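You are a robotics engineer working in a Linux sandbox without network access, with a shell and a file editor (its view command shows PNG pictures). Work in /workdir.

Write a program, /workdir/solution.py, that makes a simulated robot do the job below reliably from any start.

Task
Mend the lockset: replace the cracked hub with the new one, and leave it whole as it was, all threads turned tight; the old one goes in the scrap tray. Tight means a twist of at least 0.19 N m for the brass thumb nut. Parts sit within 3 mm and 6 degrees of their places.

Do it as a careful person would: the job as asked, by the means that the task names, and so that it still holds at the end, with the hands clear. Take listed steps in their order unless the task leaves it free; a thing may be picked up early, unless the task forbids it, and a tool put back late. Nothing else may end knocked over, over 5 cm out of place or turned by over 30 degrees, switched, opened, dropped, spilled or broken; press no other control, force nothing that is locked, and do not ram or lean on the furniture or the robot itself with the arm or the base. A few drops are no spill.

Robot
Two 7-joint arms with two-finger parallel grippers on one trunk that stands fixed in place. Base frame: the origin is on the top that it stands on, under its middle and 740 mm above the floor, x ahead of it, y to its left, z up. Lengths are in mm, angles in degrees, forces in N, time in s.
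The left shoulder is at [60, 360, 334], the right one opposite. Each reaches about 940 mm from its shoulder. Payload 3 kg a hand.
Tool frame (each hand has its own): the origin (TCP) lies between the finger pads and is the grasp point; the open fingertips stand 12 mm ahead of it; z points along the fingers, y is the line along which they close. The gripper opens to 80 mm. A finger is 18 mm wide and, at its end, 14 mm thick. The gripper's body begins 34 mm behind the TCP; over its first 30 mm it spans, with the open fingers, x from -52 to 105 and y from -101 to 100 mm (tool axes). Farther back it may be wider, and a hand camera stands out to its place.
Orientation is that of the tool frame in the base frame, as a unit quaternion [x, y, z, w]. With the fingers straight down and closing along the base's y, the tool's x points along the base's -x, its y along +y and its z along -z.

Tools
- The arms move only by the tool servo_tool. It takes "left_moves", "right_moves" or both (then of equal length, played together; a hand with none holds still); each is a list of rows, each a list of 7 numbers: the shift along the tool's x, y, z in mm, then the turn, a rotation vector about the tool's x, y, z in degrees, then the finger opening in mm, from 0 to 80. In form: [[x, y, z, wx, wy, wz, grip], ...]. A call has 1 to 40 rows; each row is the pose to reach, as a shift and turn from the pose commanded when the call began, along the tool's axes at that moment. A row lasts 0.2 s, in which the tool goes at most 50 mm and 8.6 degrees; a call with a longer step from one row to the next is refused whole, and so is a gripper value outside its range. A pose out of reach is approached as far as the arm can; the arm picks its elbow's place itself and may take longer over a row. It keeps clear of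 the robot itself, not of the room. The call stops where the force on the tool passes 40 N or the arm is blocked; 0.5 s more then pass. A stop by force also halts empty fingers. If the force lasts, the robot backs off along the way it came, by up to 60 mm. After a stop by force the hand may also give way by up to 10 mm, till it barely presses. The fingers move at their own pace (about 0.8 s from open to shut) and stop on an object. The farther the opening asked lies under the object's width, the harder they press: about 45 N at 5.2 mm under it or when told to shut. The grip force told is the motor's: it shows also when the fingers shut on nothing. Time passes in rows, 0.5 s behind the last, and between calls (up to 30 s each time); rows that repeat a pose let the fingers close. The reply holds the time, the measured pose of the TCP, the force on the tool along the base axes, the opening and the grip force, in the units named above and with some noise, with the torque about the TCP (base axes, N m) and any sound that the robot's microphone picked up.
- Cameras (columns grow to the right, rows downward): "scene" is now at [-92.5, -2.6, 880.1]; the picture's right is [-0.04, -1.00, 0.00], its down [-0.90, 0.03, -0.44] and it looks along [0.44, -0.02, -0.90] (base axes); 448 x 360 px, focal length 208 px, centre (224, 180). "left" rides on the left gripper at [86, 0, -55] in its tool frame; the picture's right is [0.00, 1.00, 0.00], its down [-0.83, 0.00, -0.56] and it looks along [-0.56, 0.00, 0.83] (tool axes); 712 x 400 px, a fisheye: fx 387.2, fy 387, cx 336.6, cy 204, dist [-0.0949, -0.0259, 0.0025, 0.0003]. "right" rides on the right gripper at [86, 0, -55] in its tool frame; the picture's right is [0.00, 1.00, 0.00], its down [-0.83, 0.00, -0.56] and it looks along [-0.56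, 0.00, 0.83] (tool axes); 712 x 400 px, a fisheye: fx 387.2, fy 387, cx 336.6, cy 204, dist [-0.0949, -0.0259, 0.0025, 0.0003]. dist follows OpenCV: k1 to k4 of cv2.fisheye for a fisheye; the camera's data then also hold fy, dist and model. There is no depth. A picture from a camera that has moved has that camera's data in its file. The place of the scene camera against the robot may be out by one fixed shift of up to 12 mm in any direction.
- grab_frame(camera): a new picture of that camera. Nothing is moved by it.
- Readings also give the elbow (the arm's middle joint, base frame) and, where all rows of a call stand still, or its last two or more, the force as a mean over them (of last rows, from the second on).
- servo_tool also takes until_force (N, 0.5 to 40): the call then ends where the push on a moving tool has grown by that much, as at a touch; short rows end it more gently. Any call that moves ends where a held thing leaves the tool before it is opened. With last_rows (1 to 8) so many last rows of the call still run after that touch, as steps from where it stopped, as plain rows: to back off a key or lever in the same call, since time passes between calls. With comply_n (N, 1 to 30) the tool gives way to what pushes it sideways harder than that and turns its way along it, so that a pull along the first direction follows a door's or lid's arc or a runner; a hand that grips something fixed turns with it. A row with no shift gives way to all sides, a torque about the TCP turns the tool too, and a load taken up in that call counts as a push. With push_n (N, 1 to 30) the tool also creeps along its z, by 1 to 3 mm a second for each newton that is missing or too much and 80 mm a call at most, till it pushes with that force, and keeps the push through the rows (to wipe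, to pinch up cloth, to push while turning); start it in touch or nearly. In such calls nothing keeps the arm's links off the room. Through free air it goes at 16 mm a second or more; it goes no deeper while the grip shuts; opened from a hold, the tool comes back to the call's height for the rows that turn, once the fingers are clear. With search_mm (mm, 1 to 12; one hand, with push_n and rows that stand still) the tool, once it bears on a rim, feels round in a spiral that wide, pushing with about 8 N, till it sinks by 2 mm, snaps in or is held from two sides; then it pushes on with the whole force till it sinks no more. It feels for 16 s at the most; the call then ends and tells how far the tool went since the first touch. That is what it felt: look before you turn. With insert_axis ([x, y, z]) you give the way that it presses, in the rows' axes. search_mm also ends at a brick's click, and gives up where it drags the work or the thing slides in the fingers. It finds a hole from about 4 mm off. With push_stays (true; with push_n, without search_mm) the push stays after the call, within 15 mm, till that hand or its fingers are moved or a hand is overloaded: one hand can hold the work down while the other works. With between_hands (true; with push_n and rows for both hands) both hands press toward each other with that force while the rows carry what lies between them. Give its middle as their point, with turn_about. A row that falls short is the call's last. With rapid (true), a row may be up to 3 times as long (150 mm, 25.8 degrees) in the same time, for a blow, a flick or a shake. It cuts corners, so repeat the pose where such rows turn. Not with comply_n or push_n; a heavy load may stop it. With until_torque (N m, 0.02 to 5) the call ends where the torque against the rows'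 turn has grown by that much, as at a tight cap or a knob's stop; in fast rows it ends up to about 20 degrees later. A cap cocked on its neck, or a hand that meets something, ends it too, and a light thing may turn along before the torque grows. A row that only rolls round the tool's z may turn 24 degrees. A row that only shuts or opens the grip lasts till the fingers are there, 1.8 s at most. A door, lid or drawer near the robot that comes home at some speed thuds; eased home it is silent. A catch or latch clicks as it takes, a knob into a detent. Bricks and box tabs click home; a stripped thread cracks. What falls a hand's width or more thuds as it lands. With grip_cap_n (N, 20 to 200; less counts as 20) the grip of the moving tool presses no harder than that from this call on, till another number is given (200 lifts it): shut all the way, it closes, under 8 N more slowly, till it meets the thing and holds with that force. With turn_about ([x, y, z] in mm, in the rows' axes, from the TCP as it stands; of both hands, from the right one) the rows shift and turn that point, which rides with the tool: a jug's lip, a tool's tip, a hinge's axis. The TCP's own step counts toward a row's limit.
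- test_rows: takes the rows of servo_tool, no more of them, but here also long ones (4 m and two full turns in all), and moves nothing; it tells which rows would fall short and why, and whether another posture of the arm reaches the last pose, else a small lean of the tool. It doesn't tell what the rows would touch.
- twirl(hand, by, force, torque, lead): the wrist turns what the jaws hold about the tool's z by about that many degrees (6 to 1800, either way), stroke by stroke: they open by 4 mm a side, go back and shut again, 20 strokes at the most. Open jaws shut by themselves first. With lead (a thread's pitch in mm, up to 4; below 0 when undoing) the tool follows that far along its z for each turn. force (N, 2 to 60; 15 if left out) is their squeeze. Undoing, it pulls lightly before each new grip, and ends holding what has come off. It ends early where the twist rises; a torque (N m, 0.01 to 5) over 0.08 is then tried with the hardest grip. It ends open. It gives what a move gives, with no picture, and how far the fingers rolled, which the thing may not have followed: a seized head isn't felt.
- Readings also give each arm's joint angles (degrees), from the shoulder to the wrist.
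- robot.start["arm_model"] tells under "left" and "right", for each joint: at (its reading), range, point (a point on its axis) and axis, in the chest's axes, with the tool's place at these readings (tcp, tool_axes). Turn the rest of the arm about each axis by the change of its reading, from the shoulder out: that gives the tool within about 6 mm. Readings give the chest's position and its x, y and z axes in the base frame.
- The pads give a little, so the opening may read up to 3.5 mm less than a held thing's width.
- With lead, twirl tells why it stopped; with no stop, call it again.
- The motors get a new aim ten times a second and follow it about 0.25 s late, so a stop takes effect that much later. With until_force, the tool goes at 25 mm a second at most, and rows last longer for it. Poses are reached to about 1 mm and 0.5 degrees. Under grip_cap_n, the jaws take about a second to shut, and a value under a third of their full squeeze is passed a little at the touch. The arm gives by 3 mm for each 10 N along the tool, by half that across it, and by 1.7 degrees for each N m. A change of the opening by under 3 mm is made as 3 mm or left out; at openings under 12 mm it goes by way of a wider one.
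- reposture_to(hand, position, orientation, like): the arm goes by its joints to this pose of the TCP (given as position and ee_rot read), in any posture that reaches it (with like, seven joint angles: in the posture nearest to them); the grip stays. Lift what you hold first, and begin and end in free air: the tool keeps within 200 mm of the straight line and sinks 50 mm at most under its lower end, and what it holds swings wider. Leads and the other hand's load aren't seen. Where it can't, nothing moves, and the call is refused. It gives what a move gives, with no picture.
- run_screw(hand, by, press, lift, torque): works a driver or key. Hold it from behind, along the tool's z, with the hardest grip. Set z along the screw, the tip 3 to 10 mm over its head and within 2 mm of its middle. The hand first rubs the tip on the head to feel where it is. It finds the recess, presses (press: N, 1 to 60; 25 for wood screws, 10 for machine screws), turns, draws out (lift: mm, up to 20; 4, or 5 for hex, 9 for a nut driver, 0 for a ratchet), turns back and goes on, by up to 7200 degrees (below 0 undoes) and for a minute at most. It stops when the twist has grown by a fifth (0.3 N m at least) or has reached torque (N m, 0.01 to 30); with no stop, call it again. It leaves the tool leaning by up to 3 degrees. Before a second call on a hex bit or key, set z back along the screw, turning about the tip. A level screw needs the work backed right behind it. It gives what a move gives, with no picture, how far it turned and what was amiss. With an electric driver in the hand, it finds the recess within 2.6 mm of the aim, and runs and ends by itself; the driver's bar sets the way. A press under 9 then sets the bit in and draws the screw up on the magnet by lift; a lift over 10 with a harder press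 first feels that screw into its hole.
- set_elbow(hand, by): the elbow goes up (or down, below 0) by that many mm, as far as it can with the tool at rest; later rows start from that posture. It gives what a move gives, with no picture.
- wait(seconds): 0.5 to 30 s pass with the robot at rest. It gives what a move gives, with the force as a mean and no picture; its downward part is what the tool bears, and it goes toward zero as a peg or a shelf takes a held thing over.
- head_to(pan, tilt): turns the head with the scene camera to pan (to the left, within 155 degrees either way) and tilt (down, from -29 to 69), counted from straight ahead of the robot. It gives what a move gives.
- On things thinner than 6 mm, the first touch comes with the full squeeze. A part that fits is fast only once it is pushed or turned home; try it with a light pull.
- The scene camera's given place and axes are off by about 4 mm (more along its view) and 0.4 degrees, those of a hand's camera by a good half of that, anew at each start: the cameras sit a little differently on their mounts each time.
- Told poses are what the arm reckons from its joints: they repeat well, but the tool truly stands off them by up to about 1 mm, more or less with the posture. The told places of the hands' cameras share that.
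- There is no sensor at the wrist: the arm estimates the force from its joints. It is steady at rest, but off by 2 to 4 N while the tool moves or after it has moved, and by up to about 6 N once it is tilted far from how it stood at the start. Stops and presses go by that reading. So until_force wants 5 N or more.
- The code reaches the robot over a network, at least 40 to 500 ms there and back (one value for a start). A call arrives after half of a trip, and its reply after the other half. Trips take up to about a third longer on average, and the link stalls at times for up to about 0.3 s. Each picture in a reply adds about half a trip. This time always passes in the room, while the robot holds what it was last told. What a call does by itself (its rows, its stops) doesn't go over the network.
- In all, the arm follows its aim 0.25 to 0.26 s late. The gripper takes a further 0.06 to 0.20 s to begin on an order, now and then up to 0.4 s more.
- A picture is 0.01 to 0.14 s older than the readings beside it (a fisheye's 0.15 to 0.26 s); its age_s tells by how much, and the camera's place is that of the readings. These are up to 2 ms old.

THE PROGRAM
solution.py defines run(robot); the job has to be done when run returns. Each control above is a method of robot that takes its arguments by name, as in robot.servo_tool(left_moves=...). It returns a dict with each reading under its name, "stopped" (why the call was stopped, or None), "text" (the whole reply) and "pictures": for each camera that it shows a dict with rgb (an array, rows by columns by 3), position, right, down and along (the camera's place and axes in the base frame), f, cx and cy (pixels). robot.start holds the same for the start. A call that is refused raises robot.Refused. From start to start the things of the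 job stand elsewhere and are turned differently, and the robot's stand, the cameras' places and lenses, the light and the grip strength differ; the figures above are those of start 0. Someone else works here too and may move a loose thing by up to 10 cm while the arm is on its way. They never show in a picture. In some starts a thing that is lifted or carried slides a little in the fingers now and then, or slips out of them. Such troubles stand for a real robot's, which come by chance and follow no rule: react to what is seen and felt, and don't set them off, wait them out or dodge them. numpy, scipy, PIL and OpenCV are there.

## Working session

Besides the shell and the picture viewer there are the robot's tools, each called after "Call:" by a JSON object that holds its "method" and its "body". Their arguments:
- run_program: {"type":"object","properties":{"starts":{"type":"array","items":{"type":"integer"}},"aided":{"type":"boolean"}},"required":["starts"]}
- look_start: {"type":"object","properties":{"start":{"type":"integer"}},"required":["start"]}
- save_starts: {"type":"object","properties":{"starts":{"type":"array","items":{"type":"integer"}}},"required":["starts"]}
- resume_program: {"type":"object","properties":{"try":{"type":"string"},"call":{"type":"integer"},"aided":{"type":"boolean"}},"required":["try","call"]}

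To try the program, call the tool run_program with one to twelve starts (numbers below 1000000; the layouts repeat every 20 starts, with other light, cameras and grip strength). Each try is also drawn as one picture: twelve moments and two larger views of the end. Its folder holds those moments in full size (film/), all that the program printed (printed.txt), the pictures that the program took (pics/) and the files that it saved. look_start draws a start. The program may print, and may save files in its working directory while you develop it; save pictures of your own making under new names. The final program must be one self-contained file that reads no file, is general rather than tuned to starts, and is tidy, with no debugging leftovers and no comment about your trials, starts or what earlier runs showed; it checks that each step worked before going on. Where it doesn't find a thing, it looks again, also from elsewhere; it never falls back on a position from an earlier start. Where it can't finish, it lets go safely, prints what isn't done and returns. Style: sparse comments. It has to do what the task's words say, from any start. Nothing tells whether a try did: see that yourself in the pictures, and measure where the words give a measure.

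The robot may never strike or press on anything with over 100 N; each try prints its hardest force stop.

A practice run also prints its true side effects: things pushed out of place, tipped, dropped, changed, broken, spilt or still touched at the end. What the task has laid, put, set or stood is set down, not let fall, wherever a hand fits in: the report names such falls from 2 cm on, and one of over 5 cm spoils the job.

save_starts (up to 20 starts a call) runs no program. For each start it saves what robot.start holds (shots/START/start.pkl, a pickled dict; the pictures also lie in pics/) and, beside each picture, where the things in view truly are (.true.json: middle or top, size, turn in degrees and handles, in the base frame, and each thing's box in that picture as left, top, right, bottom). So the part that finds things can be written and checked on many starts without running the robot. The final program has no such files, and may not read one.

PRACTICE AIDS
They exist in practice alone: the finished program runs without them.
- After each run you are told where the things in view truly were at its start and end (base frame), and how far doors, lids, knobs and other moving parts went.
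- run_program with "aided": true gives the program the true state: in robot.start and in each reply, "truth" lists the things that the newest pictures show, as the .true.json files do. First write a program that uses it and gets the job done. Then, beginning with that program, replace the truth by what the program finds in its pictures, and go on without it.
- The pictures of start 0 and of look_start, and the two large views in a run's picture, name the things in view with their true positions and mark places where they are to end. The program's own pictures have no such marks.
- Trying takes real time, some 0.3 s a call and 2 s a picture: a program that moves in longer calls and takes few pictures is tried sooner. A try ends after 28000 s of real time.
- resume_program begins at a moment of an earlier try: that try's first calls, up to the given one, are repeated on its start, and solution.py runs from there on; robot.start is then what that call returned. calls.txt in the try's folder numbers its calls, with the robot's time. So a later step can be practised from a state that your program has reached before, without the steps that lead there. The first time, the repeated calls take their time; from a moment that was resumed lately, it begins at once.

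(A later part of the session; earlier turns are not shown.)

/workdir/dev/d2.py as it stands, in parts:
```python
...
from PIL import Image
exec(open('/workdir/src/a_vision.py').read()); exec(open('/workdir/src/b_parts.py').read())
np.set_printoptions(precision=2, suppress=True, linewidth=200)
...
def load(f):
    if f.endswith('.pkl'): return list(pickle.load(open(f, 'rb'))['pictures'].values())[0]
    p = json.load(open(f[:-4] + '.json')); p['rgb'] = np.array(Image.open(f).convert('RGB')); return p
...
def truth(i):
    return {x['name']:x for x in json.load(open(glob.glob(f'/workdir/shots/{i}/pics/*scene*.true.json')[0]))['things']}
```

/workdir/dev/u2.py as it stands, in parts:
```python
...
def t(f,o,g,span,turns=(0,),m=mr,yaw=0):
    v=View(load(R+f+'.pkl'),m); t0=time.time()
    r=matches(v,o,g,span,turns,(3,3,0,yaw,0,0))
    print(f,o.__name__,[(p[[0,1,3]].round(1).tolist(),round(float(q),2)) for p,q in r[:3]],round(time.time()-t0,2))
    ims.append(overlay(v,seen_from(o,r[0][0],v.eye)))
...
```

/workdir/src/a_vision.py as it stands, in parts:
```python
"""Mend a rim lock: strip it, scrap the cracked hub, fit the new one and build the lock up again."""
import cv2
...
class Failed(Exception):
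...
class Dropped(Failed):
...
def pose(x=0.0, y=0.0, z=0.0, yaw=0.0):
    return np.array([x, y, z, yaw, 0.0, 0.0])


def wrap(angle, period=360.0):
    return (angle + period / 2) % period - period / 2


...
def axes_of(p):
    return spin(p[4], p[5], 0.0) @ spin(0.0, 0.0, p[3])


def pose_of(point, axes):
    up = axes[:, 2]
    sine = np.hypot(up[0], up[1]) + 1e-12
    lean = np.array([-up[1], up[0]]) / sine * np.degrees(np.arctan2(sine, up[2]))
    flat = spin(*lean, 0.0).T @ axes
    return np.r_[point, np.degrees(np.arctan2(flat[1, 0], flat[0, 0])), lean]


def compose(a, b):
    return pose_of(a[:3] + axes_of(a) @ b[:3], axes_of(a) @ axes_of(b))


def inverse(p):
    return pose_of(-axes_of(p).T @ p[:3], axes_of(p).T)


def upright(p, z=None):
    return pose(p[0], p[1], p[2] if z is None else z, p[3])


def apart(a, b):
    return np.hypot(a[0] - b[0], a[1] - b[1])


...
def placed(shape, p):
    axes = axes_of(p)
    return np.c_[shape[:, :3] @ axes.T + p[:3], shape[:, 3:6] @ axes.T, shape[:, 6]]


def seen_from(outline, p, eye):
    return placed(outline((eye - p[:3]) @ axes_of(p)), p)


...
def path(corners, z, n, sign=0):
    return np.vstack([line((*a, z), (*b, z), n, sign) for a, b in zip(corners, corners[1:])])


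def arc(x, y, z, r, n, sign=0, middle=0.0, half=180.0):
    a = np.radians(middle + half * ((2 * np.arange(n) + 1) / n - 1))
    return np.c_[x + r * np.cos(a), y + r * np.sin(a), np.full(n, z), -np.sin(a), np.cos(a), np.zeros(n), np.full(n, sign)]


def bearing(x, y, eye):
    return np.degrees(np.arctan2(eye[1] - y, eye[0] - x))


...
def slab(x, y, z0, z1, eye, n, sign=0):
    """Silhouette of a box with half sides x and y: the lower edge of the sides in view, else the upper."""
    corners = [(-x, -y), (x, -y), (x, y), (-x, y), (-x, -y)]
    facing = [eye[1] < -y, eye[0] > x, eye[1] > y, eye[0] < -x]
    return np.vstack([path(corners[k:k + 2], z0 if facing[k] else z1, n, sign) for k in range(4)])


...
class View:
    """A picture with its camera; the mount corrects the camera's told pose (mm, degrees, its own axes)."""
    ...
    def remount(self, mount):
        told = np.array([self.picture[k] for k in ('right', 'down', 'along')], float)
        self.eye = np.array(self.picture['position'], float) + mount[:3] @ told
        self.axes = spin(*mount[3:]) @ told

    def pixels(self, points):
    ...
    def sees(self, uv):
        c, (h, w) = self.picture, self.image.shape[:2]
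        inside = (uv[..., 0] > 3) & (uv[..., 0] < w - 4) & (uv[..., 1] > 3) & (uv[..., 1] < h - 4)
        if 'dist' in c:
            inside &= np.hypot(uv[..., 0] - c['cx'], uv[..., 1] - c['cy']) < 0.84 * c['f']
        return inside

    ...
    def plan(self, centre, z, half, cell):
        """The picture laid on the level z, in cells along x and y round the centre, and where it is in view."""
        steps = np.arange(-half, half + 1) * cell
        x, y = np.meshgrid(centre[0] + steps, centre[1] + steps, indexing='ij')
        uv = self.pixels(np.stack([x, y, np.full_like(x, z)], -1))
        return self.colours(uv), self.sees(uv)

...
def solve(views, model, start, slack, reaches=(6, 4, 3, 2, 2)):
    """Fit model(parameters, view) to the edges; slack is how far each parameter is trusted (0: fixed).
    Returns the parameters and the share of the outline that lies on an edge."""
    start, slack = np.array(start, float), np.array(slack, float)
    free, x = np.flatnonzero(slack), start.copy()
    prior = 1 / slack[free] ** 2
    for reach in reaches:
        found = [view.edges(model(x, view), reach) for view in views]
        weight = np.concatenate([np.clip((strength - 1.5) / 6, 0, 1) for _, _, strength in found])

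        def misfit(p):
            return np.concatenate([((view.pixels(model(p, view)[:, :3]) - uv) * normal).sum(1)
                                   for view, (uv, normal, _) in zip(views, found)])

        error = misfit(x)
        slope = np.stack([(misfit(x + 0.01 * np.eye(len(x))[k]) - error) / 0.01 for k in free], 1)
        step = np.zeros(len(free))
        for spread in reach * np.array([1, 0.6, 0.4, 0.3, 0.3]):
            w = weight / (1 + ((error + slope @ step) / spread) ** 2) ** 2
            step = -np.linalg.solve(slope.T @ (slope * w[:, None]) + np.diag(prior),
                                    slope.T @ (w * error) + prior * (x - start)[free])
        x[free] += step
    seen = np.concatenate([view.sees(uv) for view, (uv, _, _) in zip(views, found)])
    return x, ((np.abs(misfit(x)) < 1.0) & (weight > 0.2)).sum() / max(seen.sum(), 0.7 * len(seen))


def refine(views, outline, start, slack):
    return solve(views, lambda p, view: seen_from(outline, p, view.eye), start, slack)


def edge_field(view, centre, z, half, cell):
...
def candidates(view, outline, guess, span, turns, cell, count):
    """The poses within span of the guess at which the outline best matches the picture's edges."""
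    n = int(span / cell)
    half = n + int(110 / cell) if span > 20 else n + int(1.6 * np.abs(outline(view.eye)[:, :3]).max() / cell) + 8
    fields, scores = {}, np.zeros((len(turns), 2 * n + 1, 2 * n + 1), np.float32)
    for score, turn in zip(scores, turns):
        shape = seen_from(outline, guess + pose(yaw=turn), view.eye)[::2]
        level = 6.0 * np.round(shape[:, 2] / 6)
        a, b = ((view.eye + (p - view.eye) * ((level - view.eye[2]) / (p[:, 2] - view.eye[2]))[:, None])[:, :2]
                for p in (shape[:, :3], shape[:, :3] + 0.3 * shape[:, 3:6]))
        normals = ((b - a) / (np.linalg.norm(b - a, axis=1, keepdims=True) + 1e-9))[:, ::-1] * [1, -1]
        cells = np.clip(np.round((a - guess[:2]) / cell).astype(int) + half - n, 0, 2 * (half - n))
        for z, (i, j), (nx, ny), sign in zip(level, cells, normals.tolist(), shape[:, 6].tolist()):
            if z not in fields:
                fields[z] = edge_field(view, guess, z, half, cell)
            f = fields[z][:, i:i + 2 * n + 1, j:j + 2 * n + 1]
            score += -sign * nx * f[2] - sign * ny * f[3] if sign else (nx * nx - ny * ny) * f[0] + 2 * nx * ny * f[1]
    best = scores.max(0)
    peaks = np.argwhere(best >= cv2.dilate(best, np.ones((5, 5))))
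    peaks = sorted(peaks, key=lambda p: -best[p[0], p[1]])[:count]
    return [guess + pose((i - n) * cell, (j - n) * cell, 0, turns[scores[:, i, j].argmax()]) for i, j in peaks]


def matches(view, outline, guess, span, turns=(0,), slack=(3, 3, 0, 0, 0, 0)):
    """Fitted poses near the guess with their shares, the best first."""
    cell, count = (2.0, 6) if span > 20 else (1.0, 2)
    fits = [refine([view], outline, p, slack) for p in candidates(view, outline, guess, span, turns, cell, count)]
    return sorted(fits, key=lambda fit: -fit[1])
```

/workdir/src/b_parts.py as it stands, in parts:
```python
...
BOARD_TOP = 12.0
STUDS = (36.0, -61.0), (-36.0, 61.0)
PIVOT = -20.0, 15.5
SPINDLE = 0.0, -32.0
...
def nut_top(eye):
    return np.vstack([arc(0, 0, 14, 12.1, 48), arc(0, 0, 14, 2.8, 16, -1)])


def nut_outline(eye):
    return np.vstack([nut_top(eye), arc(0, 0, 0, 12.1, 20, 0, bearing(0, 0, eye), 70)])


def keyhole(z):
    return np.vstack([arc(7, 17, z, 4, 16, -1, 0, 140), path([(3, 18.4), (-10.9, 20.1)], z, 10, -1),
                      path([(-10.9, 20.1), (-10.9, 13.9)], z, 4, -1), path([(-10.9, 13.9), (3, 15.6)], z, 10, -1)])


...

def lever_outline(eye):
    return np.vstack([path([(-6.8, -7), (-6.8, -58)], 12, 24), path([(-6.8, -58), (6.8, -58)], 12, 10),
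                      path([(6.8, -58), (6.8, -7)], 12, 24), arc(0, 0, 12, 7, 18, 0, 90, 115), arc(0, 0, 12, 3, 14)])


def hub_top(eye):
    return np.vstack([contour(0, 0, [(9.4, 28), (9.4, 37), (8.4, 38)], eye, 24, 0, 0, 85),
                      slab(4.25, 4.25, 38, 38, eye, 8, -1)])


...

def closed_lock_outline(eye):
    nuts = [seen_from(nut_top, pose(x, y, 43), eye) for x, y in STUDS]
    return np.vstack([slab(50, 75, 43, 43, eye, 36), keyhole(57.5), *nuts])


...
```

View /workdir/v/a.png

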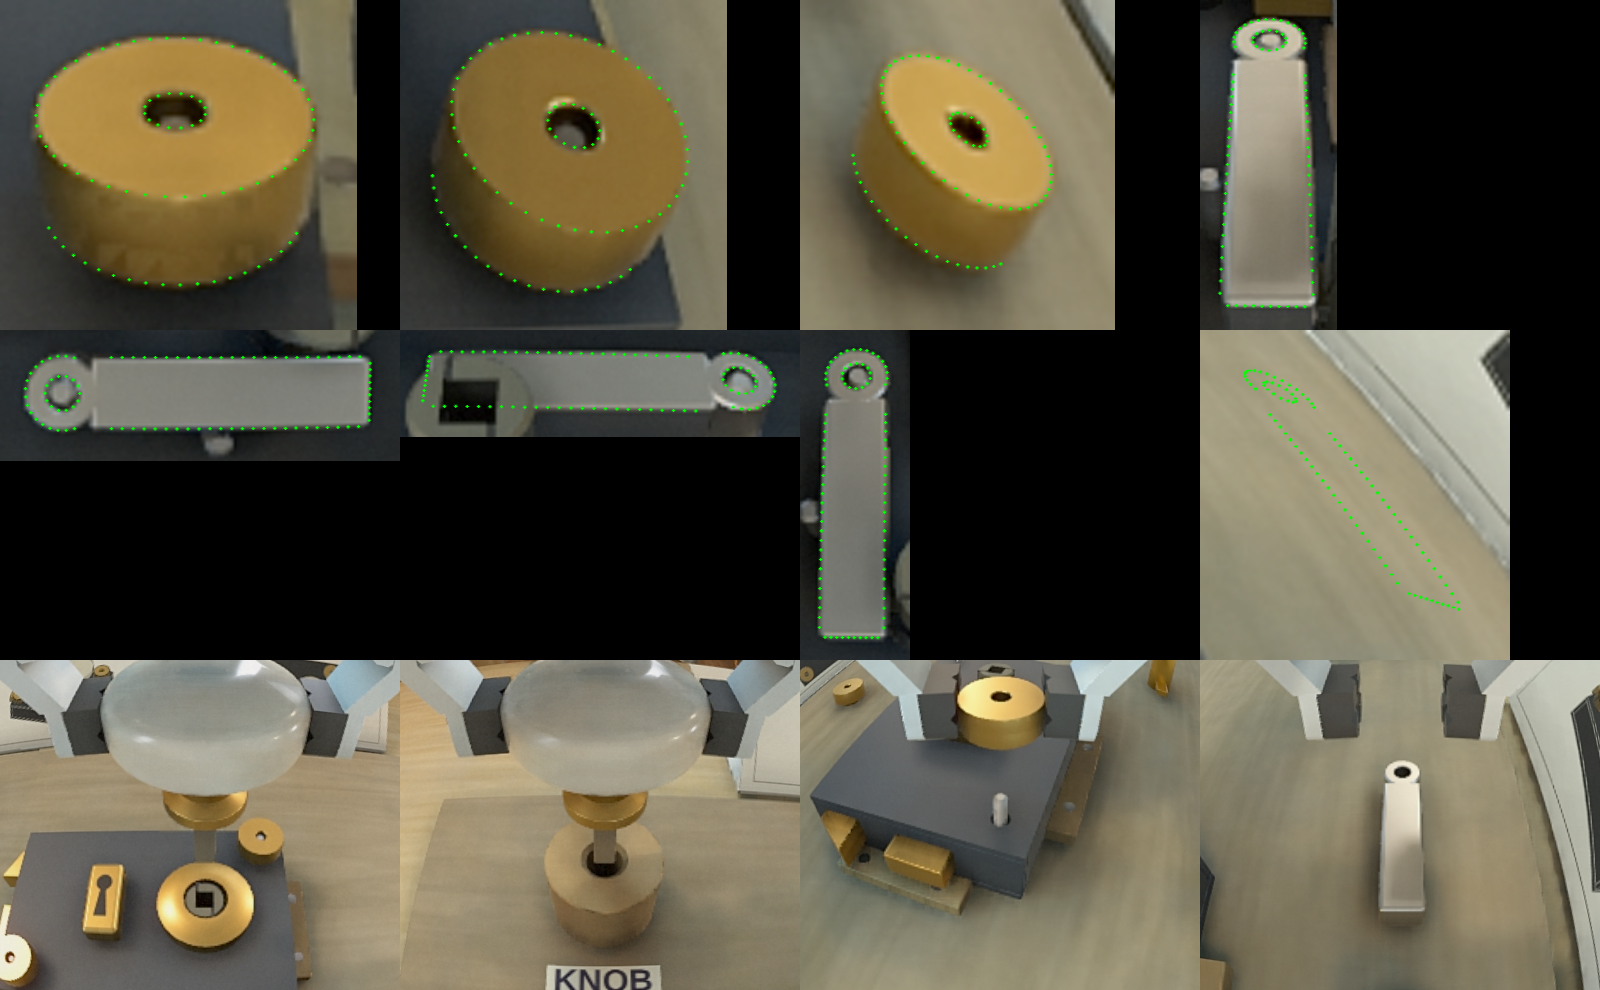

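```bash
cd /workdir/src && python - <<'E'
s=open('a_vision.py').read()
old=s[s.index("    seen = np.concatenate([view.sees(uv)"):s.index("def refine(")]
new='''    seen = np.concatenate([view.sees(uv) for view, (uv, _, _) in zip(views, found)])
    normals = np.vstack([normal for _, normal, _ in found])
    hit = (np.abs(misfit(x)) < 1.0) & (weight > 0.2)
    expected = (normals.T * np.where(seen, 1.0, 0.3)) @ normals + 1e-6 * np.eye(2)
    return x, np.trace(np.linalg.solve(expected, normals[hit].T @ normals[hit])) / 2


'''
s=s.replace(old,new).replace("Returns the parameters and the share of the outline that lies on an edge.","Returns the parameters and the share of the outline that lies on an edge, all directions counting alike.")
s=s.replace("half = n + int(110 / cell) if span > 20 else n + int(1.6 * np.abs(outline(view.eye)[:, :3]).max() / cell) + 8",
"half = n + int((np.hypot(*seen_from(outline, guess, view.eye)[:, :2].T - guess[:2, None]).max() + 10) / cell)")
open('a_vision.py','w').write(s)
s=open('b_parts.py').read()
s=s.replace("arc(0, 0, 0, 12.1, 20, 0, bearing(0, 0, eye), 70)","arc(0, 0, 4, 12.1, 20, 0, bearing(0, 0, eye), 70)").replace("arc(0, 0, 14, 2.8, 16, -1)","arc(0, 0, 14, 2.7, 16, -1)")
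old=s[s.index("def lever_outline"):s.index("def hub_top")]
s=s.replace(old,'''def lever_outline(eye):
    return np.vstack([path([(-6.7, -7), (-6.7, -58)], 11.5, 20), path([(-6.7, -58), (6.7, -58)], 11.5, 10),
                      path([(6.7, -58), (6.7, -7)], 11.5, 20), arc(0, 0, 12.8, 7, 20, 0, 90, 115),
                      arc(0, 0, 12.8, 3.2, 16, -1)])


''').replace("PIVOT = -20.0, 15.5","PIVOT = -19.5, 15.5")
s+='''def find_tray(view, guess, span):
    """The middle of the red tray, if all of it is in view."""
    cell = 3.0
    half = int(span / cell)
    image, seen = view.plan(guess, 28, half, cell)
    r, g, b = image.transpose(2, 0, 1) + 5
    red = cv2.morphologyEx(((r > 1.8 * g) & (g < 1.45 * b) & seen).astype(np.uint8), cv2.MORPH_CLOSE, np.ones((5, 5)))
    for blob in sorted(cv2.findContours(red, cv2.RETR_EXTERNAL, cv2.CHAIN_APPROX_NONE)[0], key=cv2.contourArea)[::-1]:
        (j, i), sides, _ = cv2.minAreaRect(blob)
        if 75 < min(sides) * cell < 120 and 95 < max(sides) * cell < 140:
            return pose(guess[0] + (i - half) * cell, guess[1] + (j - half) * cell, 16)
    return None


'''
open('b_parts.py','w').write(s)
E
cat > c_hand.py <<'E'
CLEAR = 68.0  # what is carried keeps its foot this high, above everything in the lock
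PITCH = 0.8
FLIP = np.array([-1.0, 1.0, -1.0])  # between the tool's axes and a pose's, whose z points up


class Hand:
    def __init__(self, robot, side, home, clear):
        model = robot.start['arm_model'][side]
        self.robot, self.side, self.home, self.clear = robot, side, home, clear
        self.shoulder, self.limits = model['point'][0][:2], model['range'][6]
        self.sense = -np.sign(np.dot(model['axis'][6], model['tool_axes'][2]))
        self.mount, self.opening = np.zeros(6), 80.0
        self.load = self.hold = None
        self.read(robot.start)

    def read(self, reply):
        axes = Rotation.from_quat(reply[self.side + '_ee_rot']).as_matrix() * FLIP
        self.pose = pose_of(reply[self.side + '_position'], axes)
        self.wrist = reply[self.side + '_joint angles'][6]
        self.width = reply[self.side + '_gripper_width']
        if self.load and self.width < self.load.width - 4:
            part, self.load = self.load, None
            part.pose, part.place = upright(compose(self.pose, self.hold), BOARD_TOP), 'fallen'
            raise Dropped(f'the {part.name} slipped out of the fingers')
        return reply['stopped']

    def play(self, rows, **options):
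        rows = [[float(v) for v in (*row, self.opening)] for row in rows]
        return self.read(self.robot.servo_tool(**{self.side + '_moves': rows}, **options))

    def look(self):
        return View(self.robot.grab_frame(camera=self.side)['pictures'][self.side], self.mount)

    def grip(self, opening):
        self.opening = opening
        self.play([np.zeros(6)])

    def holds(self, part):
        return abs(self.width - part.width) < 2.5

    def turn_to(self, goal):
        """The turn to the goal's yaw that the wrist has room for."""
        swing = wrap(bearing(*self.shoulder, goal) - bearing(*self.shoulder, self.pose))
        turns = wrap(goal[3] - self.pose[3]) + np.array([0, -360, 360])
        wrist = self.wrist + self.sense * (turns - swing)
        return turns[np.argmin(np.abs(wrist - np.mean(self.limits)))]

    def move(self, goal, rest=0):
        """Go straight to a pose. Rows count from the measured pose, so a repeat corrects what is left."""
        step = goal - self.pose
        step[3] = self.turn_to(goal)
        if abs(step[3]) > 170:
            self.move(self.pose + step / 2)
            return self.move(goal, rest)
        n = int(max(np.linalg.norm(step[:3]) / 45, np.linalg.norm(step[3:]) / 8)) + 1
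        ways = [compose(inverse(self.pose), self.pose + step * min(k / n, 1)) for k in range(1, n + rest + 1)]
        stopped = self.play([np.r_[way[:3] * FLIP, Rotation.from_matrix(axes_of(way)).as_rotvec(degrees=True) * FLIP]
                             for way in ways])
        if stopped or np.linalg.norm(self.pose[:3] - goal[:3]) > 6 or abs(wrap(self.pose[3] - goal[3])) > 3:
            raise Failed(f'the {self.side} hand fell short of its goal')

    def glide(self, z, force):
        """Go slowly up or down to a height, and tell whether a touch ended it."""
        way = axes_of(self.pose)[2] * FLIP * (z - self.pose[2])
        n = min(int(np.linalg.norm(way) / 5) + 1, 40)
        return bool(self.play([np.r_[way * k / n, 0, 0, 0] for k in range(1, n + 1)], until_force=force))

    def floor(self):
        return max(self.clear, CLEAR - self.hold[2]) if self.load else self.clear

    def travel(self, goal, rest=0):
        """Go to a pose, or as near above it as clears the work."""
        floor = self.floor()
        if self.pose[2] < floor - 3:
            rise = axes_of(self.pose)[2] * FLIP * (floor - self.pose[2])
            n = int(np.linalg.norm(rise) / 25) + 1
            self.play([np.r_[rise * k / n, 0, 0, 0] for k in range(1, n + 1)])
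        self.move(np.r_[goal[:2], max(goal[2], floor), goal[3:]], rest)

    def settle(self, goal):
        """Come down to just above a pose, lined up with it as closely as the arm allows."""
        if self.pose[2] > goal[2] + 12:
            self.move(goal + pose(z=7))
        for above in (5, 4, 3):
            self.move(goal + pose(z=above))
            if apart(self.pose, goal) < 0.3:
                break

    def room(self, direction):
        """How far the hand can still turn anticlockwise (1) or clockwise (-1)."""
        return abs(self.limits[int(direction * self.sense > 0)] - self.wrist) - 14

    def roll(self, by, opening, lead=0.0, pace=23.5, **options):
        n = int(abs(by) / pace) + 1
        first = int(opening == self.opening)
        self.opening = opening
        return self.play([np.array([0, 0, -lead / 360, 0, 0, -1]) * by * k / n for k in range(first, n + 1)], **options)

    def twirl(self, **options):
        return self.read(self.robot.twirl(hand=self.side, force=30, **options))

    def park(self):
        self.travel(pose(self.shoulder[0] + 420, self.shoulder[1] * 1.4, 335, self.home / 3))


E
cat > d_job.py <<'E'
class Thing:
    """Something to be found. period is its symmetry in degrees (0: round), over the hand's pose for a close look."""

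    def __init__(self, name, outline, period, over):
        self.name, self.outline, self.period, self.over = name, outline, period, over
        self.pose = None

    def fits(self, view, guess, span, swing):
        turns = np.arange(-swing, swing + 1, 5) if self.period else (0,)
        return matches(view, self.outline, guess, span, turns, (3, 3, 0, 3 if self.period else 0, 0, 0))


class Part(Thing):
    """A part of the lock: its seat, how it is gripped, how deep it goes in, and the room it takes on the board."""

    def __init__(self, name, outline, period, seat, grip, width, gap, depth, room):
        super().__init__(name, outline, period, grip)
        self.seat, self.width, self.gap, self.depth, self.room = seat, width, gap, depth, room
        self.place, self.spot = 'lock', None


class Job:
    def __init__(self, robot):
        self.robot = robot
        self.left, self.right = Hand(robot, 'left', 0, 135), Hand(robot, 'right', 90, 85)
        self.lock = Thing('lock', whole_lock_outline, 360, pose(0, -15, 125, 90))
        self.stand = Thing('stand', stand_outline, 0, pose())
        self.tray = None
        self.knob = Part('knob', knob_outline, 0, pose(*SPINDLE, 23.5), pose(z=68.5), 53, 76, 30.5, None)
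        self.rose = Part('rose', rose_outline, 0, pose(*SPINDLE, 43), pose(z=14, yaw=90), 45.2, 58, 11, (48, 30))
        self.nuts = [Part('nut', nut_outline, 0, pose(*stud, 43), pose(z=14.5, yaw=90), 23.9, 33, 7, (36, 24))
                     for stud in STUDS]
        self.cover = Part('cover', cover_outline, 360, pose(z=40), pose(0, 17, 17, 180), 17.8, 32, 15, (58, 83))
        self.lever = Part('lever', lever_outline, 360, pose(*PIVOT, 26), pose(0, -13, 15, 90), 13.3, 22, 12.5, (30, 64))
        self.old_hub, self.new_hub = (Part(name, hub_outline, 180, pose(*SPINDLE, 16), pose(z=36, yaw=90), 18.5, 32, 9,
                                           (45, 45)) for name in ('cracked hub', 'new hub'))
        self.parts = [self.cover, self.lever, self.rose, *self.nuts, self.old_hub, self.new_hub, self.knob]

    def steps(self):
        return [('find the lock', self.find_lock),
                ('take the knob off', self.strip, self.knob),
                ('find the new hub and the tray', self.survey),
                *((f'take the {part.name} off', self.strip, part) for part in (self.rose, *self.nuts, self.cover, self.lever)),
                ('scrap the cracked hub', self.scrap),
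                *((f'fit the {part.name}', self.fit, part) for part in (self.new_hub, self.lever, self.cover)),
                *(step for nut in self.nuts for step in (('put a nut on', self.fit, nut), ('tighten it', self.tighten, nut))),
                ('fit the rose', self.fit, self.rose),
                ('fit the knob', self.fit, self.knob)]

    def hand_for(self, part):
        return self.left if part is self.knob else self.right

    # Looking

    def find_lock(self):
        hand = self.left
        self.right.park()
        scene = View(self.robot.grab_frame(camera='scene')['pictures']['scene'])
        guesses = candidates(scene, whole_lock_outline, pose(400), 400, np.arange(0, 360, 10), 4.0, 1)
        for guess in guesses + [pose(350, y) for y in (100, 300, -100)]:
            hand.travel(pose(guess[0], guess[1], 300), rest=2)
            found, share = matches(hand.look(), whole_lock_outline, guess, 130, np.arange(0, 360, 5), (5, 5, 5, 3, 0, 0))[0]
            note('lock', guess, found, share)
            if share > 0.45:
                self.lock.pose = upright(found, 0)
                return self.calibrate(hand, 150)
        raise Failed('the lock is not to be seen')

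    def calibrate(self, hand, height):
        """Work out how the hand's camera really sits, from several views of the closed lock."""
        views, marks = [], []
        corners = slab(50, 75, 43, 43, np.zeros(3), 2)
        for ahead, aside, up, turn in ((0, 0, 70, 0), (0, -55, 0, 0), (0, 55, 0, 0), (-10, 0, 0, 60), (-10, 0, 0, -90)):
            facing = pose(*self.lock.pose[:2], height + up, hand.home + hand.sense * turn)
            hand.travel(compose(facing, pose(ahead, aside)), rest=2)
            view = hand.look()
            found, share = matches(view, closed_lock_outline, self.lock.pose, 25, (-4, 0, 4), (5, 5, 5, 3, 0.5, 0.5))[0]
            note('calib', found, share)
            if share > 0.35:
                views.append(view)
                marks.append(view.pixels(placed(corners, found)[:, :3]))
        if len(views) < 4:
            raise Failed(f'the {hand.side} camera does not show the lock clearly')

        def model(p, view):
            view.remount(p[6:])
            return seen_from(closed_lock_outline, p[:6], view.eye)

        def misfit(p):
            for view in views:
                view.remount(p[6:])
            points = placed(corners, p[:6])[:, :3]
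            return np.r_[np.ravel([view.pixels(points) - uv for view, uv in zip(views, marks)]), 10 * p[[2, 4, 5]]]

        rough = least_squares(misfit, np.r_[self.lock.pose, hand.mount], loss='soft_l1').x
        rough[2] = 0
        fitted, share = solve(views, model, rough, (3, 3, 0, 1, 0.1, 0.1, 3, 3, 3, 0.5, 0.5, 0.5))
        note('mount', rough, fitted, share)
        if share < 0.45:
            raise Failed(f'the views of the {hand.side} camera do not agree')
        self.lock.pose, hand.mount = upright(fitted), fitted[6:]
        for part in self.parts:
            if part.place == 'lock':
                part.pose = compose(self.lock.pose, part.seat)

    def overview(self, hand, point, turn=0):
        facing = pose(point[0], point[1], 240, hand.home + hand.sense * turn)
        hand.travel(compose(facing, pose(-70)), rest=2)
        return hand.look()

    def lookouts(self, guess):
        """Where to look for something, and from which side: where it was first, then all over the board."""
        board = [compose(self.lock.pose, pose(0, y)) for y in (-170, 130, -280, 0)]
        return [(guess, 0), (guess, 60)] + [(point, turn) for turn in (0, 60) for point in board]

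    def search(self, hand, thing, wrong=()):
        known = [part.pose for part in self.parts if part is not thing and part.place == 'board'] + list(wrong)
        for point, turn in self.lookouts(thing.pose):
            view = self.overview(hand, point, turn)
            for found, share in thing.fits(view, pose(*point[:2], *thing.pose[2:4]), 170, thing.period / 2):
                note('search', thing.name, found, share)
                x, y = compose(inverse(self.lock.pose), found)[:2]
                elsewhere = thing is not self.lock and (abs(x) > 180 or abs(y) > 410 or any(apart(found, p) < 12 for p in known))
                if share > 0.5 and not elsewhere:
                    thing.pose = found
                    return
        raise Failed(f'the {thing.name} is not to be seen')

    def over(self, hand, thing):
        """The hand's pose for gripping a thing, or for a close look at it."""
        goal = compose(thing.pose, thing.over)
        period = {self.new_hub: 90, self.old_hub: 180, self.cover: 180, self.lever: 180}.get(thing, 360)
        best = self.lock.pose[3] + (65 if thing is self.new_hub else thing.over[3])
        return pose(*goal[:3], best + wrap(goal[3] - best, period))

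    def locate(self, hand, thing):
        """Measure a thing from close above it; where it isn't there, search for it."""
        wrong = []
        for _ in range(6):
            hand.travel(self.over(hand, thing), rest=2)
            before = thing.pose
            found, share = thing.fits(hand.look(), before, 12, 10)[0]
            note('locate', thing.name, found, found - before, share)
            if share < 0.45:
                self.search(hand, thing, wrong)
                wrong.append(thing.pose)
                continue
            thing.pose = found
            if apart(found, before) < 5 and abs(found[3] - before[3]) < 6:
                return
        raise Failed(f'the {thing.name} is not where it seemed to be')

    def locate_tray(self, hand):
        for point, turn in self.lookouts(self.tray):
            found = find_tray(self.overview(hand, point, turn), point, 260)
            note('tray', found)
            if found is not None:
                self.tray = found
                return
        raise Failed('the scrap tray is not to be seen')

    def survey(self):
        hand, hub = self.right, self.new_hub
        self.left.park()
        hub.place = 'board'
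        self.calibrate(hand, 125)
        hub.pose = compose(self.lock.pose, pose(0, -170, BOARD_TOP))
        self.search(hand, hub)
        self.tray = compose(self.lock.pose, pose(0, -250))
        self.locate_tray(hand)
        for part in (self.cover, self.lever, self.rose, *self.nuts):
            part.spot = self.free_spot(part)

    def free_spot(self, part, blocked=()):
        """The nearest place on the board with room for the part and the fingers round it."""
        taken = [(self.lock.pose, (66, 92)), (self.tray, (72, 72)), (self.stand.pose, (60, 60))]
        taken += [(p, part.room) for p in blocked]
        taken += [(other.pose if other.place == 'board' else other.spot, other.room) for other in self.parts
                  if other is not part and (other.place == 'board' or other.spot is not None)]
        taken = [(compose(inverse(self.lock.pose), p), np.add(room, part.room)) for p, room in taken]
        grid = [(x, y) for x in range(-136, 121, 4) for y in range(-320, 321, 8)]
        for x, y in sorted(grid, key=lambda p: np.hypot(*p)):
            if all(abs(x - p[0]) >= room[0] or abs(y - p[1]) >= room[1] for p, room in taken):
                spot = compose(self.lock.pose, pose(x, y, BOARD_TOP))
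                if 330 < apart(spot, self.right.shoulder) < 740 and apart(spot, self.left.shoulder) > 210:
                    return spot
        raise Failed(f'there is no room for the {part.name} on the board')

    def check_hold(self, hand):
        """Measure how the part lies in the fingers, and tell whether it has stayed as it was gripped."""
        part, view = hand.load, hand.look()
        outline = held_knob_outline if part is self.knob else part.outline

        def model(slip, view):
            return seen_from(outline, compose(compose(hand.pose, slip), hand.hold), view.eye)

        slip, share = solve([view], model, np.zeros(6), (1, 0.5, 0, 1.5 if part.period else 0, 0, 0))
        note('hold', part.name, slip, share, *solve([view], model, np.zeros(6), (2, 1, 2, 1.5, 1, 2), (9, 6, 4, 3, 2, 2)))
        if share < 0.35 or abs(slip[0]) > 1.6:
            return False
        hand.hold = compose(slip, hand.hold)
        return True

    # Handling

    def close_on(self, hand, part):
        hand.opening = part.gap
        self.locate(hand, part)
        goal = self.over(hand, part)
        if hand.pose[2] > goal[2] + 24:
            hand.move(goal + pose(z=20))
        hand.move(goal + pose(z=17))
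        if hand.glide(goal[2], 10) and hand.pose[2] > goal[2] + 2:
            raise Failed(f'the fingers met something beside the {part.name}')
        hand.grip(0)
        if not hand.holds(part):
            raise Failed(f'the fingers missed the {part.name}')

    def pick(self, hand, part):
        self.close_on(hand, part)
        point = compose(inverse(hand.pose), compose(part.pose, part.over))
        point[1] = 0
        if part in (self.cover, self.lever):
            point[3] -= wrap(point[3], 180)
        hand.hold = compose(point, inverse(part.over))
        if part in self.nuts and part.place == 'lock':
            self.unscrew(hand, part)
            hand.hold = inverse(part.over)
        stuck_in = part.place in ('lock', 'stand')
        hand.load, part.place = part, 'hand'
        if stuck_in and hand.glide(hand.pose[2] + part.depth + 3, 20):
            raise Failed(f'the {part.name} does not come free')

    def release(self, hand, place):
        part, hand.load = hand.load, None
        part.pose, part.place = upright(compose(hand.pose, hand.hold)), place
        hand.grip(part.gap)

    def lower_onto(self, hand, spot):
        """Lower the load until it touches, and tell whether that was at the spot's height."""
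        goal = upright(compose(spot, inverse(hand.hold)))
        hand.travel(goal)
        touched = hand.glide(goal[2] - 7, 9)
        note('touch', hand.pose - goal)
        return touched and hand.pose[2] < goal[2] + 9

    def put_aside(self, hand):
        part, blocked = hand.load, []
        if part is self.knob:
            spot = pose(*self.stand.pose[:2], 16, self.lock.pose[3])
            if not self.lower_onto(hand, spot):
                raise Failed('the knob does not go into its stand')
            self.release(hand, 'stand')
            part.pose[2] = spot[2]
            return
        if part.spot is None:
            part.spot = self.free_spot(part)
        while not self.lower_onto(hand, part.spot):
            blocked.append(part.spot)
            part.spot = self.free_spot(part, blocked)
        self.release(hand, 'board')
        part.pose[2] = BOARD_TOP

    def unscrew(self, hand, nut):
        turned = 0
        while turned < 5.5 * 360:
            stroke = hand.room(1)
            hand.roll(stroke, 0, PITCH)
            turned += stroke
            hand.roll(-hand.room(-1), nut.gap)
        for _ in range(3):
            hand.twirl(by=-900, lead=-PITCH)
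            if hand.holds(nut):
                hand.opening = 0
                return
        raise Failed('a nut does not come off its stud')

    def insert(self, hand, seat):
        """Lower the load into its seat, feeling for the way in where it catches."""
        part = hand.load
        goal = upright(compose(seat, inverse(hand.hold)))
        hand.settle(goal + pose(z=part.depth))
        hand.glide(goal[2] - 6, 11)
        for options in ({}, {'search_mm': 2.5}, {'search_mm': 4}):
            note('insert', part.name, hand.pose - goal)
            if hand.pose[2] < goal[2] + 1.5:
                return True
            hand.play([np.zeros(6)] * 6, push_n=12, **options)
        note('insert', part.name, hand.pose - goal)
        return hand.pose[2] < goal[2] + 1.5

    def seat_for(self, hand, part):
        """Where the part has to go, measured on what it goes onto."""
        if part in (self.new_hub, self.lever, self.cover):
            self.lock.outline = open_lock_outline
            self.locate(hand, self.lock)
            return compose(self.lock.pose, part.seat)
        seat = compose(self.lock.pose, part.seat)
        if part in self.nuts:
            peg, z = Thing('stud', stud_outline, 0, pose(yaw=hand.home)), 43
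        else:
            peg, z = Thing('hub', hub_top, 90, pose(yaw=hand.home)), 16
        for turn in (0, 45, -45):
            hand.travel(seat + pose(yaw=hand.home + turn), rest=2)
            found, share = peg.fits(hand.look(), upright(seat, z), 4, 5)[0]
            note('peg', peg.name, found, found - seat, share)
            if share > 0.55:
                return upright(found, seat[2] + (5 if part in self.nuts else 0))
        self.lock.outline = covered_lock_outline
        self.locate(hand, self.lock)
        raise Failed(f'the {peg.name} is not to be seen')

    def confirm(self, hand, part, seat):
        hand.travel(self.over(hand, part), rest=2)
        found, share = part.fits(hand.look(), seat, 5, 5)[0]
        note('confirm', part.name, found, found - seat, share)
        if share < 0.4 or apart(found, seat) > 2.2 or abs(found[3] - seat[3]) > 4:
            raise Failed(f'the {part.name} does not sit as it should')
        part.pose = found

    # The steps

    def strip(self, part):
        hand = self.hand_for(part)
        if part is self.knob and self.stand.pose is None:
            self.stand.pose = compose(self.lock.pose, pose(100, 300, BOARD_TOP))
            self.locate(hand, self.stand)
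        if part.place not in ('board', 'stand'):
            self.pick(hand, part)
            self.put_aside(hand)

    def scrap(self):
        hand, hub = self.right, self.old_hub
        self.pick(hand, hub)
        self.locate_tray(hand)
        hand.travel(pose(*self.tray[:2], 0, hand.home))
        if not self.lower_onto(hand, pose(*self.tray[:3], compose(hand.pose, hand.hold)[3])):
            raise Failed('the cracked hub does not reach the floor of the tray')
        self.release(hand, 'tray')
        hub.spot = None

    def fit(self, part):
        hand = self.hand_for(part)
        if part.place == 'lock':
            self.strip(part)
        if part is self.knob:
            self.right.park()
        seat = self.seat_for(hand, part)
        self.pick(hand, part)
        if part is self.new_hub:
            seat[3] += 180 * (abs(wrap(compose(seat, inverse(hand.hold))[3] - 135)) > 90)
        # The hub goes in turned a little, so that its arm clears the latch.
        askew = pose(yaw=-5 if part is self.new_hub else 0)
        hand.travel(upright(compose(upright(seat + askew, CLEAR + 7), inverse(hand.hold))), rest=2)
        if not self.check_hold(hand):
            raise Failed(f'the {part.name} has slid in the fingers')
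        if not self.insert(hand, seat + askew):
            raise Failed(f'the {part.name} does not go in')
        if askew[3]:
            hand.roll(-askew[3], 0)
        self.release(hand, 'lock')
        part.pose = seat
        self.confirm(hand, part, seat)

    def tighten(self, nut):
        hand = self.right
        self.close_on(hand, nut)
        seat = compose(self.lock.pose, nut.seat)
        for _ in range(14):
            lead = PITCH if hand.pose[2] > seat[2] + nut.over[2] else 0
            if hand.roll(-hand.room(-1), 0, lead, until_torque=0.2):
                nut.pose[2] = seat[2]
                hand.grip(nut.gap)
                if 'torque' in (hand.twirl(by=90, torque=0.28, lead=PITCH) or ''):
                    break
                hand.roll(min(60, hand.room(1)), nut.gap)
                if hand.roll(-60, 0, pace=4, until_torque=0.26):
                    break
            hand.roll(hand.room(1), nut.gap)
        else:
            raise Failed('a nut does not come tight')
        hand.grip(nut.gap)
        self.confirm(hand, nut, nut.pose)

    def recover(self):
        """Get the hands empty and clear of the work."""
        for hand in (self.left, self.right):
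            if hand.load:
                self.put_aside(hand)
            elif hand.opening == 0:
                hand.grip(min(hand.width + 10, 80))
            if hand.pose[2] < hand.clear - 3:
                hand.travel(upright(hand.pose))

    def carry_out(self, step, *parts):
        for tries_left in range(4, -1, -1):
            try:
                self.recover()
                return step(*parts)
            except Failed as trouble:
                if not tries_left:
                    raise
                print(f'Trying again: {trouble}.')

    def withdraw(self):
        for action in (self.recover, self.left.park, self.right.park):
            try:
                action()
            except (Failed, self.robot.Refused) as trouble:
                print(f'While withdrawing: {trouble}.')


def run(robot):
    job = Job(robot)
    steps = job.steps()
    try:
        while steps:
            job.carry_out(*steps[0][1:])
            steps.pop(0)
        print('The lock is mended.')
    except (Failed, robot.Refused) as trouble:
        print(f'Stopped: {trouble}. Not done: {", ".join(step[0] for step in steps)}.')
    job.withdraw()
E
python - <<'E'
s=open('b_parts.py').read()
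s=s.replace('''def closed_lock_outline(eye):
    nuts = [seen_from(nut_top, pose(x, y, 43), eye) for x, y in STUDS]
    return np.vstack([slab(50, 75, 43, 43, eye, 36), keyhole(57.5), *nuts])
''','''def covered_lock_outline(eye):
    return np.vstack([slab(50, 75, 43, 43, eye, 36), keyhole(57.5)])


def closed_lock_outline(eye):
    return np.vstack([covered_lock_outline(eye), *(seen_from(nut_top, pose(x, y, 43), eye) for x, y in STUDS)])
''')
open('b_parts.py','w').write(s)
E
cat > z_dev.py <<'E'


import pickle, time
np.set_printoptions(precision=2, suppress=True, linewidth=200)
def note(*a):
    print('  *', *[round(float(x), 2) if isinstance(x, (float, np.floating)) else x for x in a])
NAMES = ('hub', 'nut', 'lever', 'cover', 'rose', 'knob', 'scrap')
class Logged:
    def __init__(s, robot, calls=0, pics=0):
        s.robot, s.start, s.Refused, s.calls, s.pics = robot, robot.start, robot.Refused, calls, pics
    def __getattr__(s, name):
        def call(**kw):
            r = getattr(s.robot, name)(**kw); s.calls += 1
            if name == 'grab_frame':
                s.pics += 1
                print(f'[{s.calls}] PIC', kw['camera'], '; '.join(f"{t['name'].split()[-1]} {[int(v) for v in t['centre']]} {t['yaw']:.0f} {t.get('tilt')}" for t in r.get('truth', []) if 'centre' in t and any(n in t['name'] for n in NAMES)))
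                return r
            side = kw.get('hand') or ('left' if 'left_moves' in kw else 'right')
            rows = kw.get(side + '_moves')
            p = pose_of(r[side + '_position'], Rotation.from_quat(r[side + '_ee_rot']).as_matrix() * FLIP)
            extra = {k: v for k, v in kw.items() if not k.endswith('moves') and k != 'hand'}
            sounds = {k: v for k, v in r.items() if 'sound' in k and v} or [l for l in r['text'].split('\n') if 'sound' in l or 'heard' in l]
            print(f"[{s.calls}] {r['time_s']:.0f}s {side[0]} {name[:5]}", len(rows) if rows else '', extra or '', p.round(1), 'j7', round(r[side + '_joint angles'][6]), 'F', r[side + '_force'], 'w', r[side + '_gripper_width'], r[side + '_grip_force'], (r['stopped'] or '')[:150].replace('the commanded pose', '|').split('|')[0], sounds or '')
            return r
        return call
def state(job):
    keep = lambda o: {k: v for k, v in vars(o).items() if k in ('pose', 'place', 'spot', 'mount', 'opening')}
    return dict(things=[keep(o) for o in (job.lock, job.stand, *job.parts, job.left, job.right)], tray=job.tray, calls=job.robot.calls)
def restore(job, s):
    for o, d in zip((job.lock, job.stand, *job.parts, job.left, job.right), s['things']):
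        if isinstance(o, Hand): d = {k: v for k, v in d.items() if k != 'pose'}
        vars(o).update(d)
    job.tray, job.robot.calls = s['tray'], s['calls']
_carry = Job.carry_out
def _logged(job, step, *parts):
    job.k = getattr(job, 'k', -1) + 1
    if job.k < FIRST or job.k > LAST: return
    print('=== STEP', job.k, step.__name__, [p.name for p in parts], 'after call', job.robot.calls)
    pickle.dump(state(job), open(f'state{job.k}.pkl', 'wb'))
    _carry(job, step, *parts)
Job.carry_out = _logged
_init = Job.__init__
def _restored(job, robot):
    _init(job, robot)
    if STATE: restore(job, pickle.loads(STATE))
Job.__init__ = _restored
_run = run
def run(robot):
    _run(Logged(robot))
FIRST, LAST, STATE = 0, 99, None
E
cat > build.sh <<'E'
#!/bin/bash
# build.sh [dev|final] [run first last]
cd /workdir/src
if [ "$1" = final ]; then cat a_vision.py b_parts.py c_hand.py d_job.py | grep -v '^ *note(' > ../solution.py
else cat a_vision.py b_parts.py c_hand.py d_job.py z_dev.py > ../solution.py
  if [ -n "$2" ]; then python -c "
import pickle
b=open('/workdir/runs/$2/state$3.pkl','rb').read(); print('FIRST, LAST, STATE =', $3, ',', ${4:-99}, ',', repr(b)); import sys; print('resume at call', pickle.loads(b)['calls'], file=sys.stderr)" >> ../solution.py; fi
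fi
python -m py_compile ../solution.py && echo built
E
chmod +x build.sh && ./build.sh dev && cd ../dev && cat > u4.py <<'E'
from d2 import *
for i in range(20):
    s=pickle.load(open(f'/workdir/shots/{i}/start.pkl','rb')); v=View(s['pictures']['scene']); t=truth(i)['scrap tray']['centre']
    f=find_tray(v,pose(400,-100),300); print(i,None if f is None else (f[:2]-t[:2]).round(),end='; ')
mr=np.load('mr0.npy')
for n in ('h1','h2','h3','h4'): print(find_tray(View(load(R+f'007_start0/{n}.pkl'),mr),pose(400,-100),260))
E
python u4.py; python u2.py | cut -c1-150
```

```text
built
0 [-10.  -2.]; 1 [-7. -0.]; 2 [-1.  8.]; 3 [-11.   9.]; 4 [9. 2.]; 005_start0/a0 rose_outline [([325.8, 137.6, 0.0], 0.96), ([337.0, 139.1, 0.0], 0.08)] 0.04
005_start0/n00 nut_outline [([361.7, 108.5, 0.0], 0.95), ([361.5, 114.1, 0.0], 0.09)] 0.02
006_start0/c0 cover_outline [([325.1, 168.7, 0.7], 0.68), ([325.2, 179.0, 0.7], 0.24)] 0.09
007_start0/l0 lever_outline [([306.1, 184.9, 0.2], 0.88), ([306.1, 175.1, 0.3], 0.38)] 0.04
007_start0/j0 hub_outline [([324.7, 137.7, 1.1], 0.71), ([336.9, 130.0, 10.6], 0.3)] 0.08
007_start0/m0 hub_outline [([225.8, 22.7, 96.0], 0.86), ([259.6, 95.4, 91.9], 0.39), ([295.5, 98.1, 47.3], 0.3)] 0.26
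006_start0/i0 hub_outline [([227.5, 21.8, 95.3], 0.91), ([325.2, 137.0, 179.6], 0.53), ([362.3, 175.9, 103.3], 0.27)] 0.25
006_start0/i3 cover_outline [([200.7, 201.5, 1.5], 0.5), ([289.2, 135.9, 270.7], 0.35), ([313.9, 161.2, 0.7], 0.33)] 0.38
007_start0/j0 lever_outline [([444.6, 288.0, 0.6], 0.94), ([444.2, 234.7, 178.8], 0.65), ([513.1, 240.5, 157.4], 0.52)] 0.19
007_start0/j0 nut_outline [([445.6, 131.6, 0.0], 1.0), ([445.9, 191.1, 0.0], 1.0), ([324.9, 160.9, 0.0], 0.37)] 0.07
007_start0/j0 rose_outline [([446.0, 60.8, 0.0], 0.75), ([469.0, 215.1, 0.0], 0.21), ([325.9, 165.2, 0.0], 0.2)] 0.11
003_start0/k3 stand_outline [([424.8, 469.7, 0.0], 0.85), ([494.4, 468.7, 0.0], 0.31), ([517.6, 360.1, 0.0], 0.2)] 0.13
003_start0/k7 knob_outline [([423.3, 470.2, 0.0], 0.93), ([435.5, 456.6, 0.0], 0.06)] 0.04
003_start0/r0 hub_top [([323.6, 137.4, 0.3], 0.9)] 0.03
006_start0/n1u stud_outline [([289.9, 228.7, 0.0], 1.0), ([293.8, 232.8, 0.0], 0.3)] 0.03
006_start0/i1 open_lock_outline [([325.3, 169.7, 0.6], 0.78), ([322.1, 166.2, -0.4], 0.43)] 0.14Traceback (most recent call last):
  File "/workdir/dev/u4.py", line 3, in <module>
    s=pickle.load(open(f'/workdir/shots/{i}/start.pkl','rb')); v=View(s['pictures']['scene']); t=truth(i)['scrap tray']['centre']
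                                                                                                 ~~~~~~~~~~~~~~~~~~~~~~^^^^^^^^^^
KeyError: 'centre'
```

```bash
cd /workdir/dev && sed -i "s/t=truth(i)\['scrap tray'\]\['centre'\]/t=truth(i)['scrap tray']; t=t.get('centre') or t['top']/" u4.py && python u4.py
ls ../src
```

```text
0 [-10.  -2.]; 1 [-7. -0.]; 2 [-1.  8.]; 3 [-11.   9.]; 4 [9. 2.]; 5 [-6.  5.]; 6 [-12.  10.]; 7 [-4.  4.]; 8 [-7. -8.]; 9 [-1.  8.]; 10 [-2.  7.]; 11 [-12.  12.]; 12 [-2. -1.]; 13 [2. 3.]; 14 [ 1. -4.]; 15 [-13.   2.]; 16 [-2. 12.]; 17 [ 0. -1.]; 18 [-10.   7.]; 19 [-6.  4.]; None
None
[ 406.  -143.5   16.     0.     0.     0. ]
[ 406.  -143.5   16.     0.     0.     0. ]
a_vision.py
b_parts.py
build.sh
c_hand.py
d_job.py
z_dev.py
```

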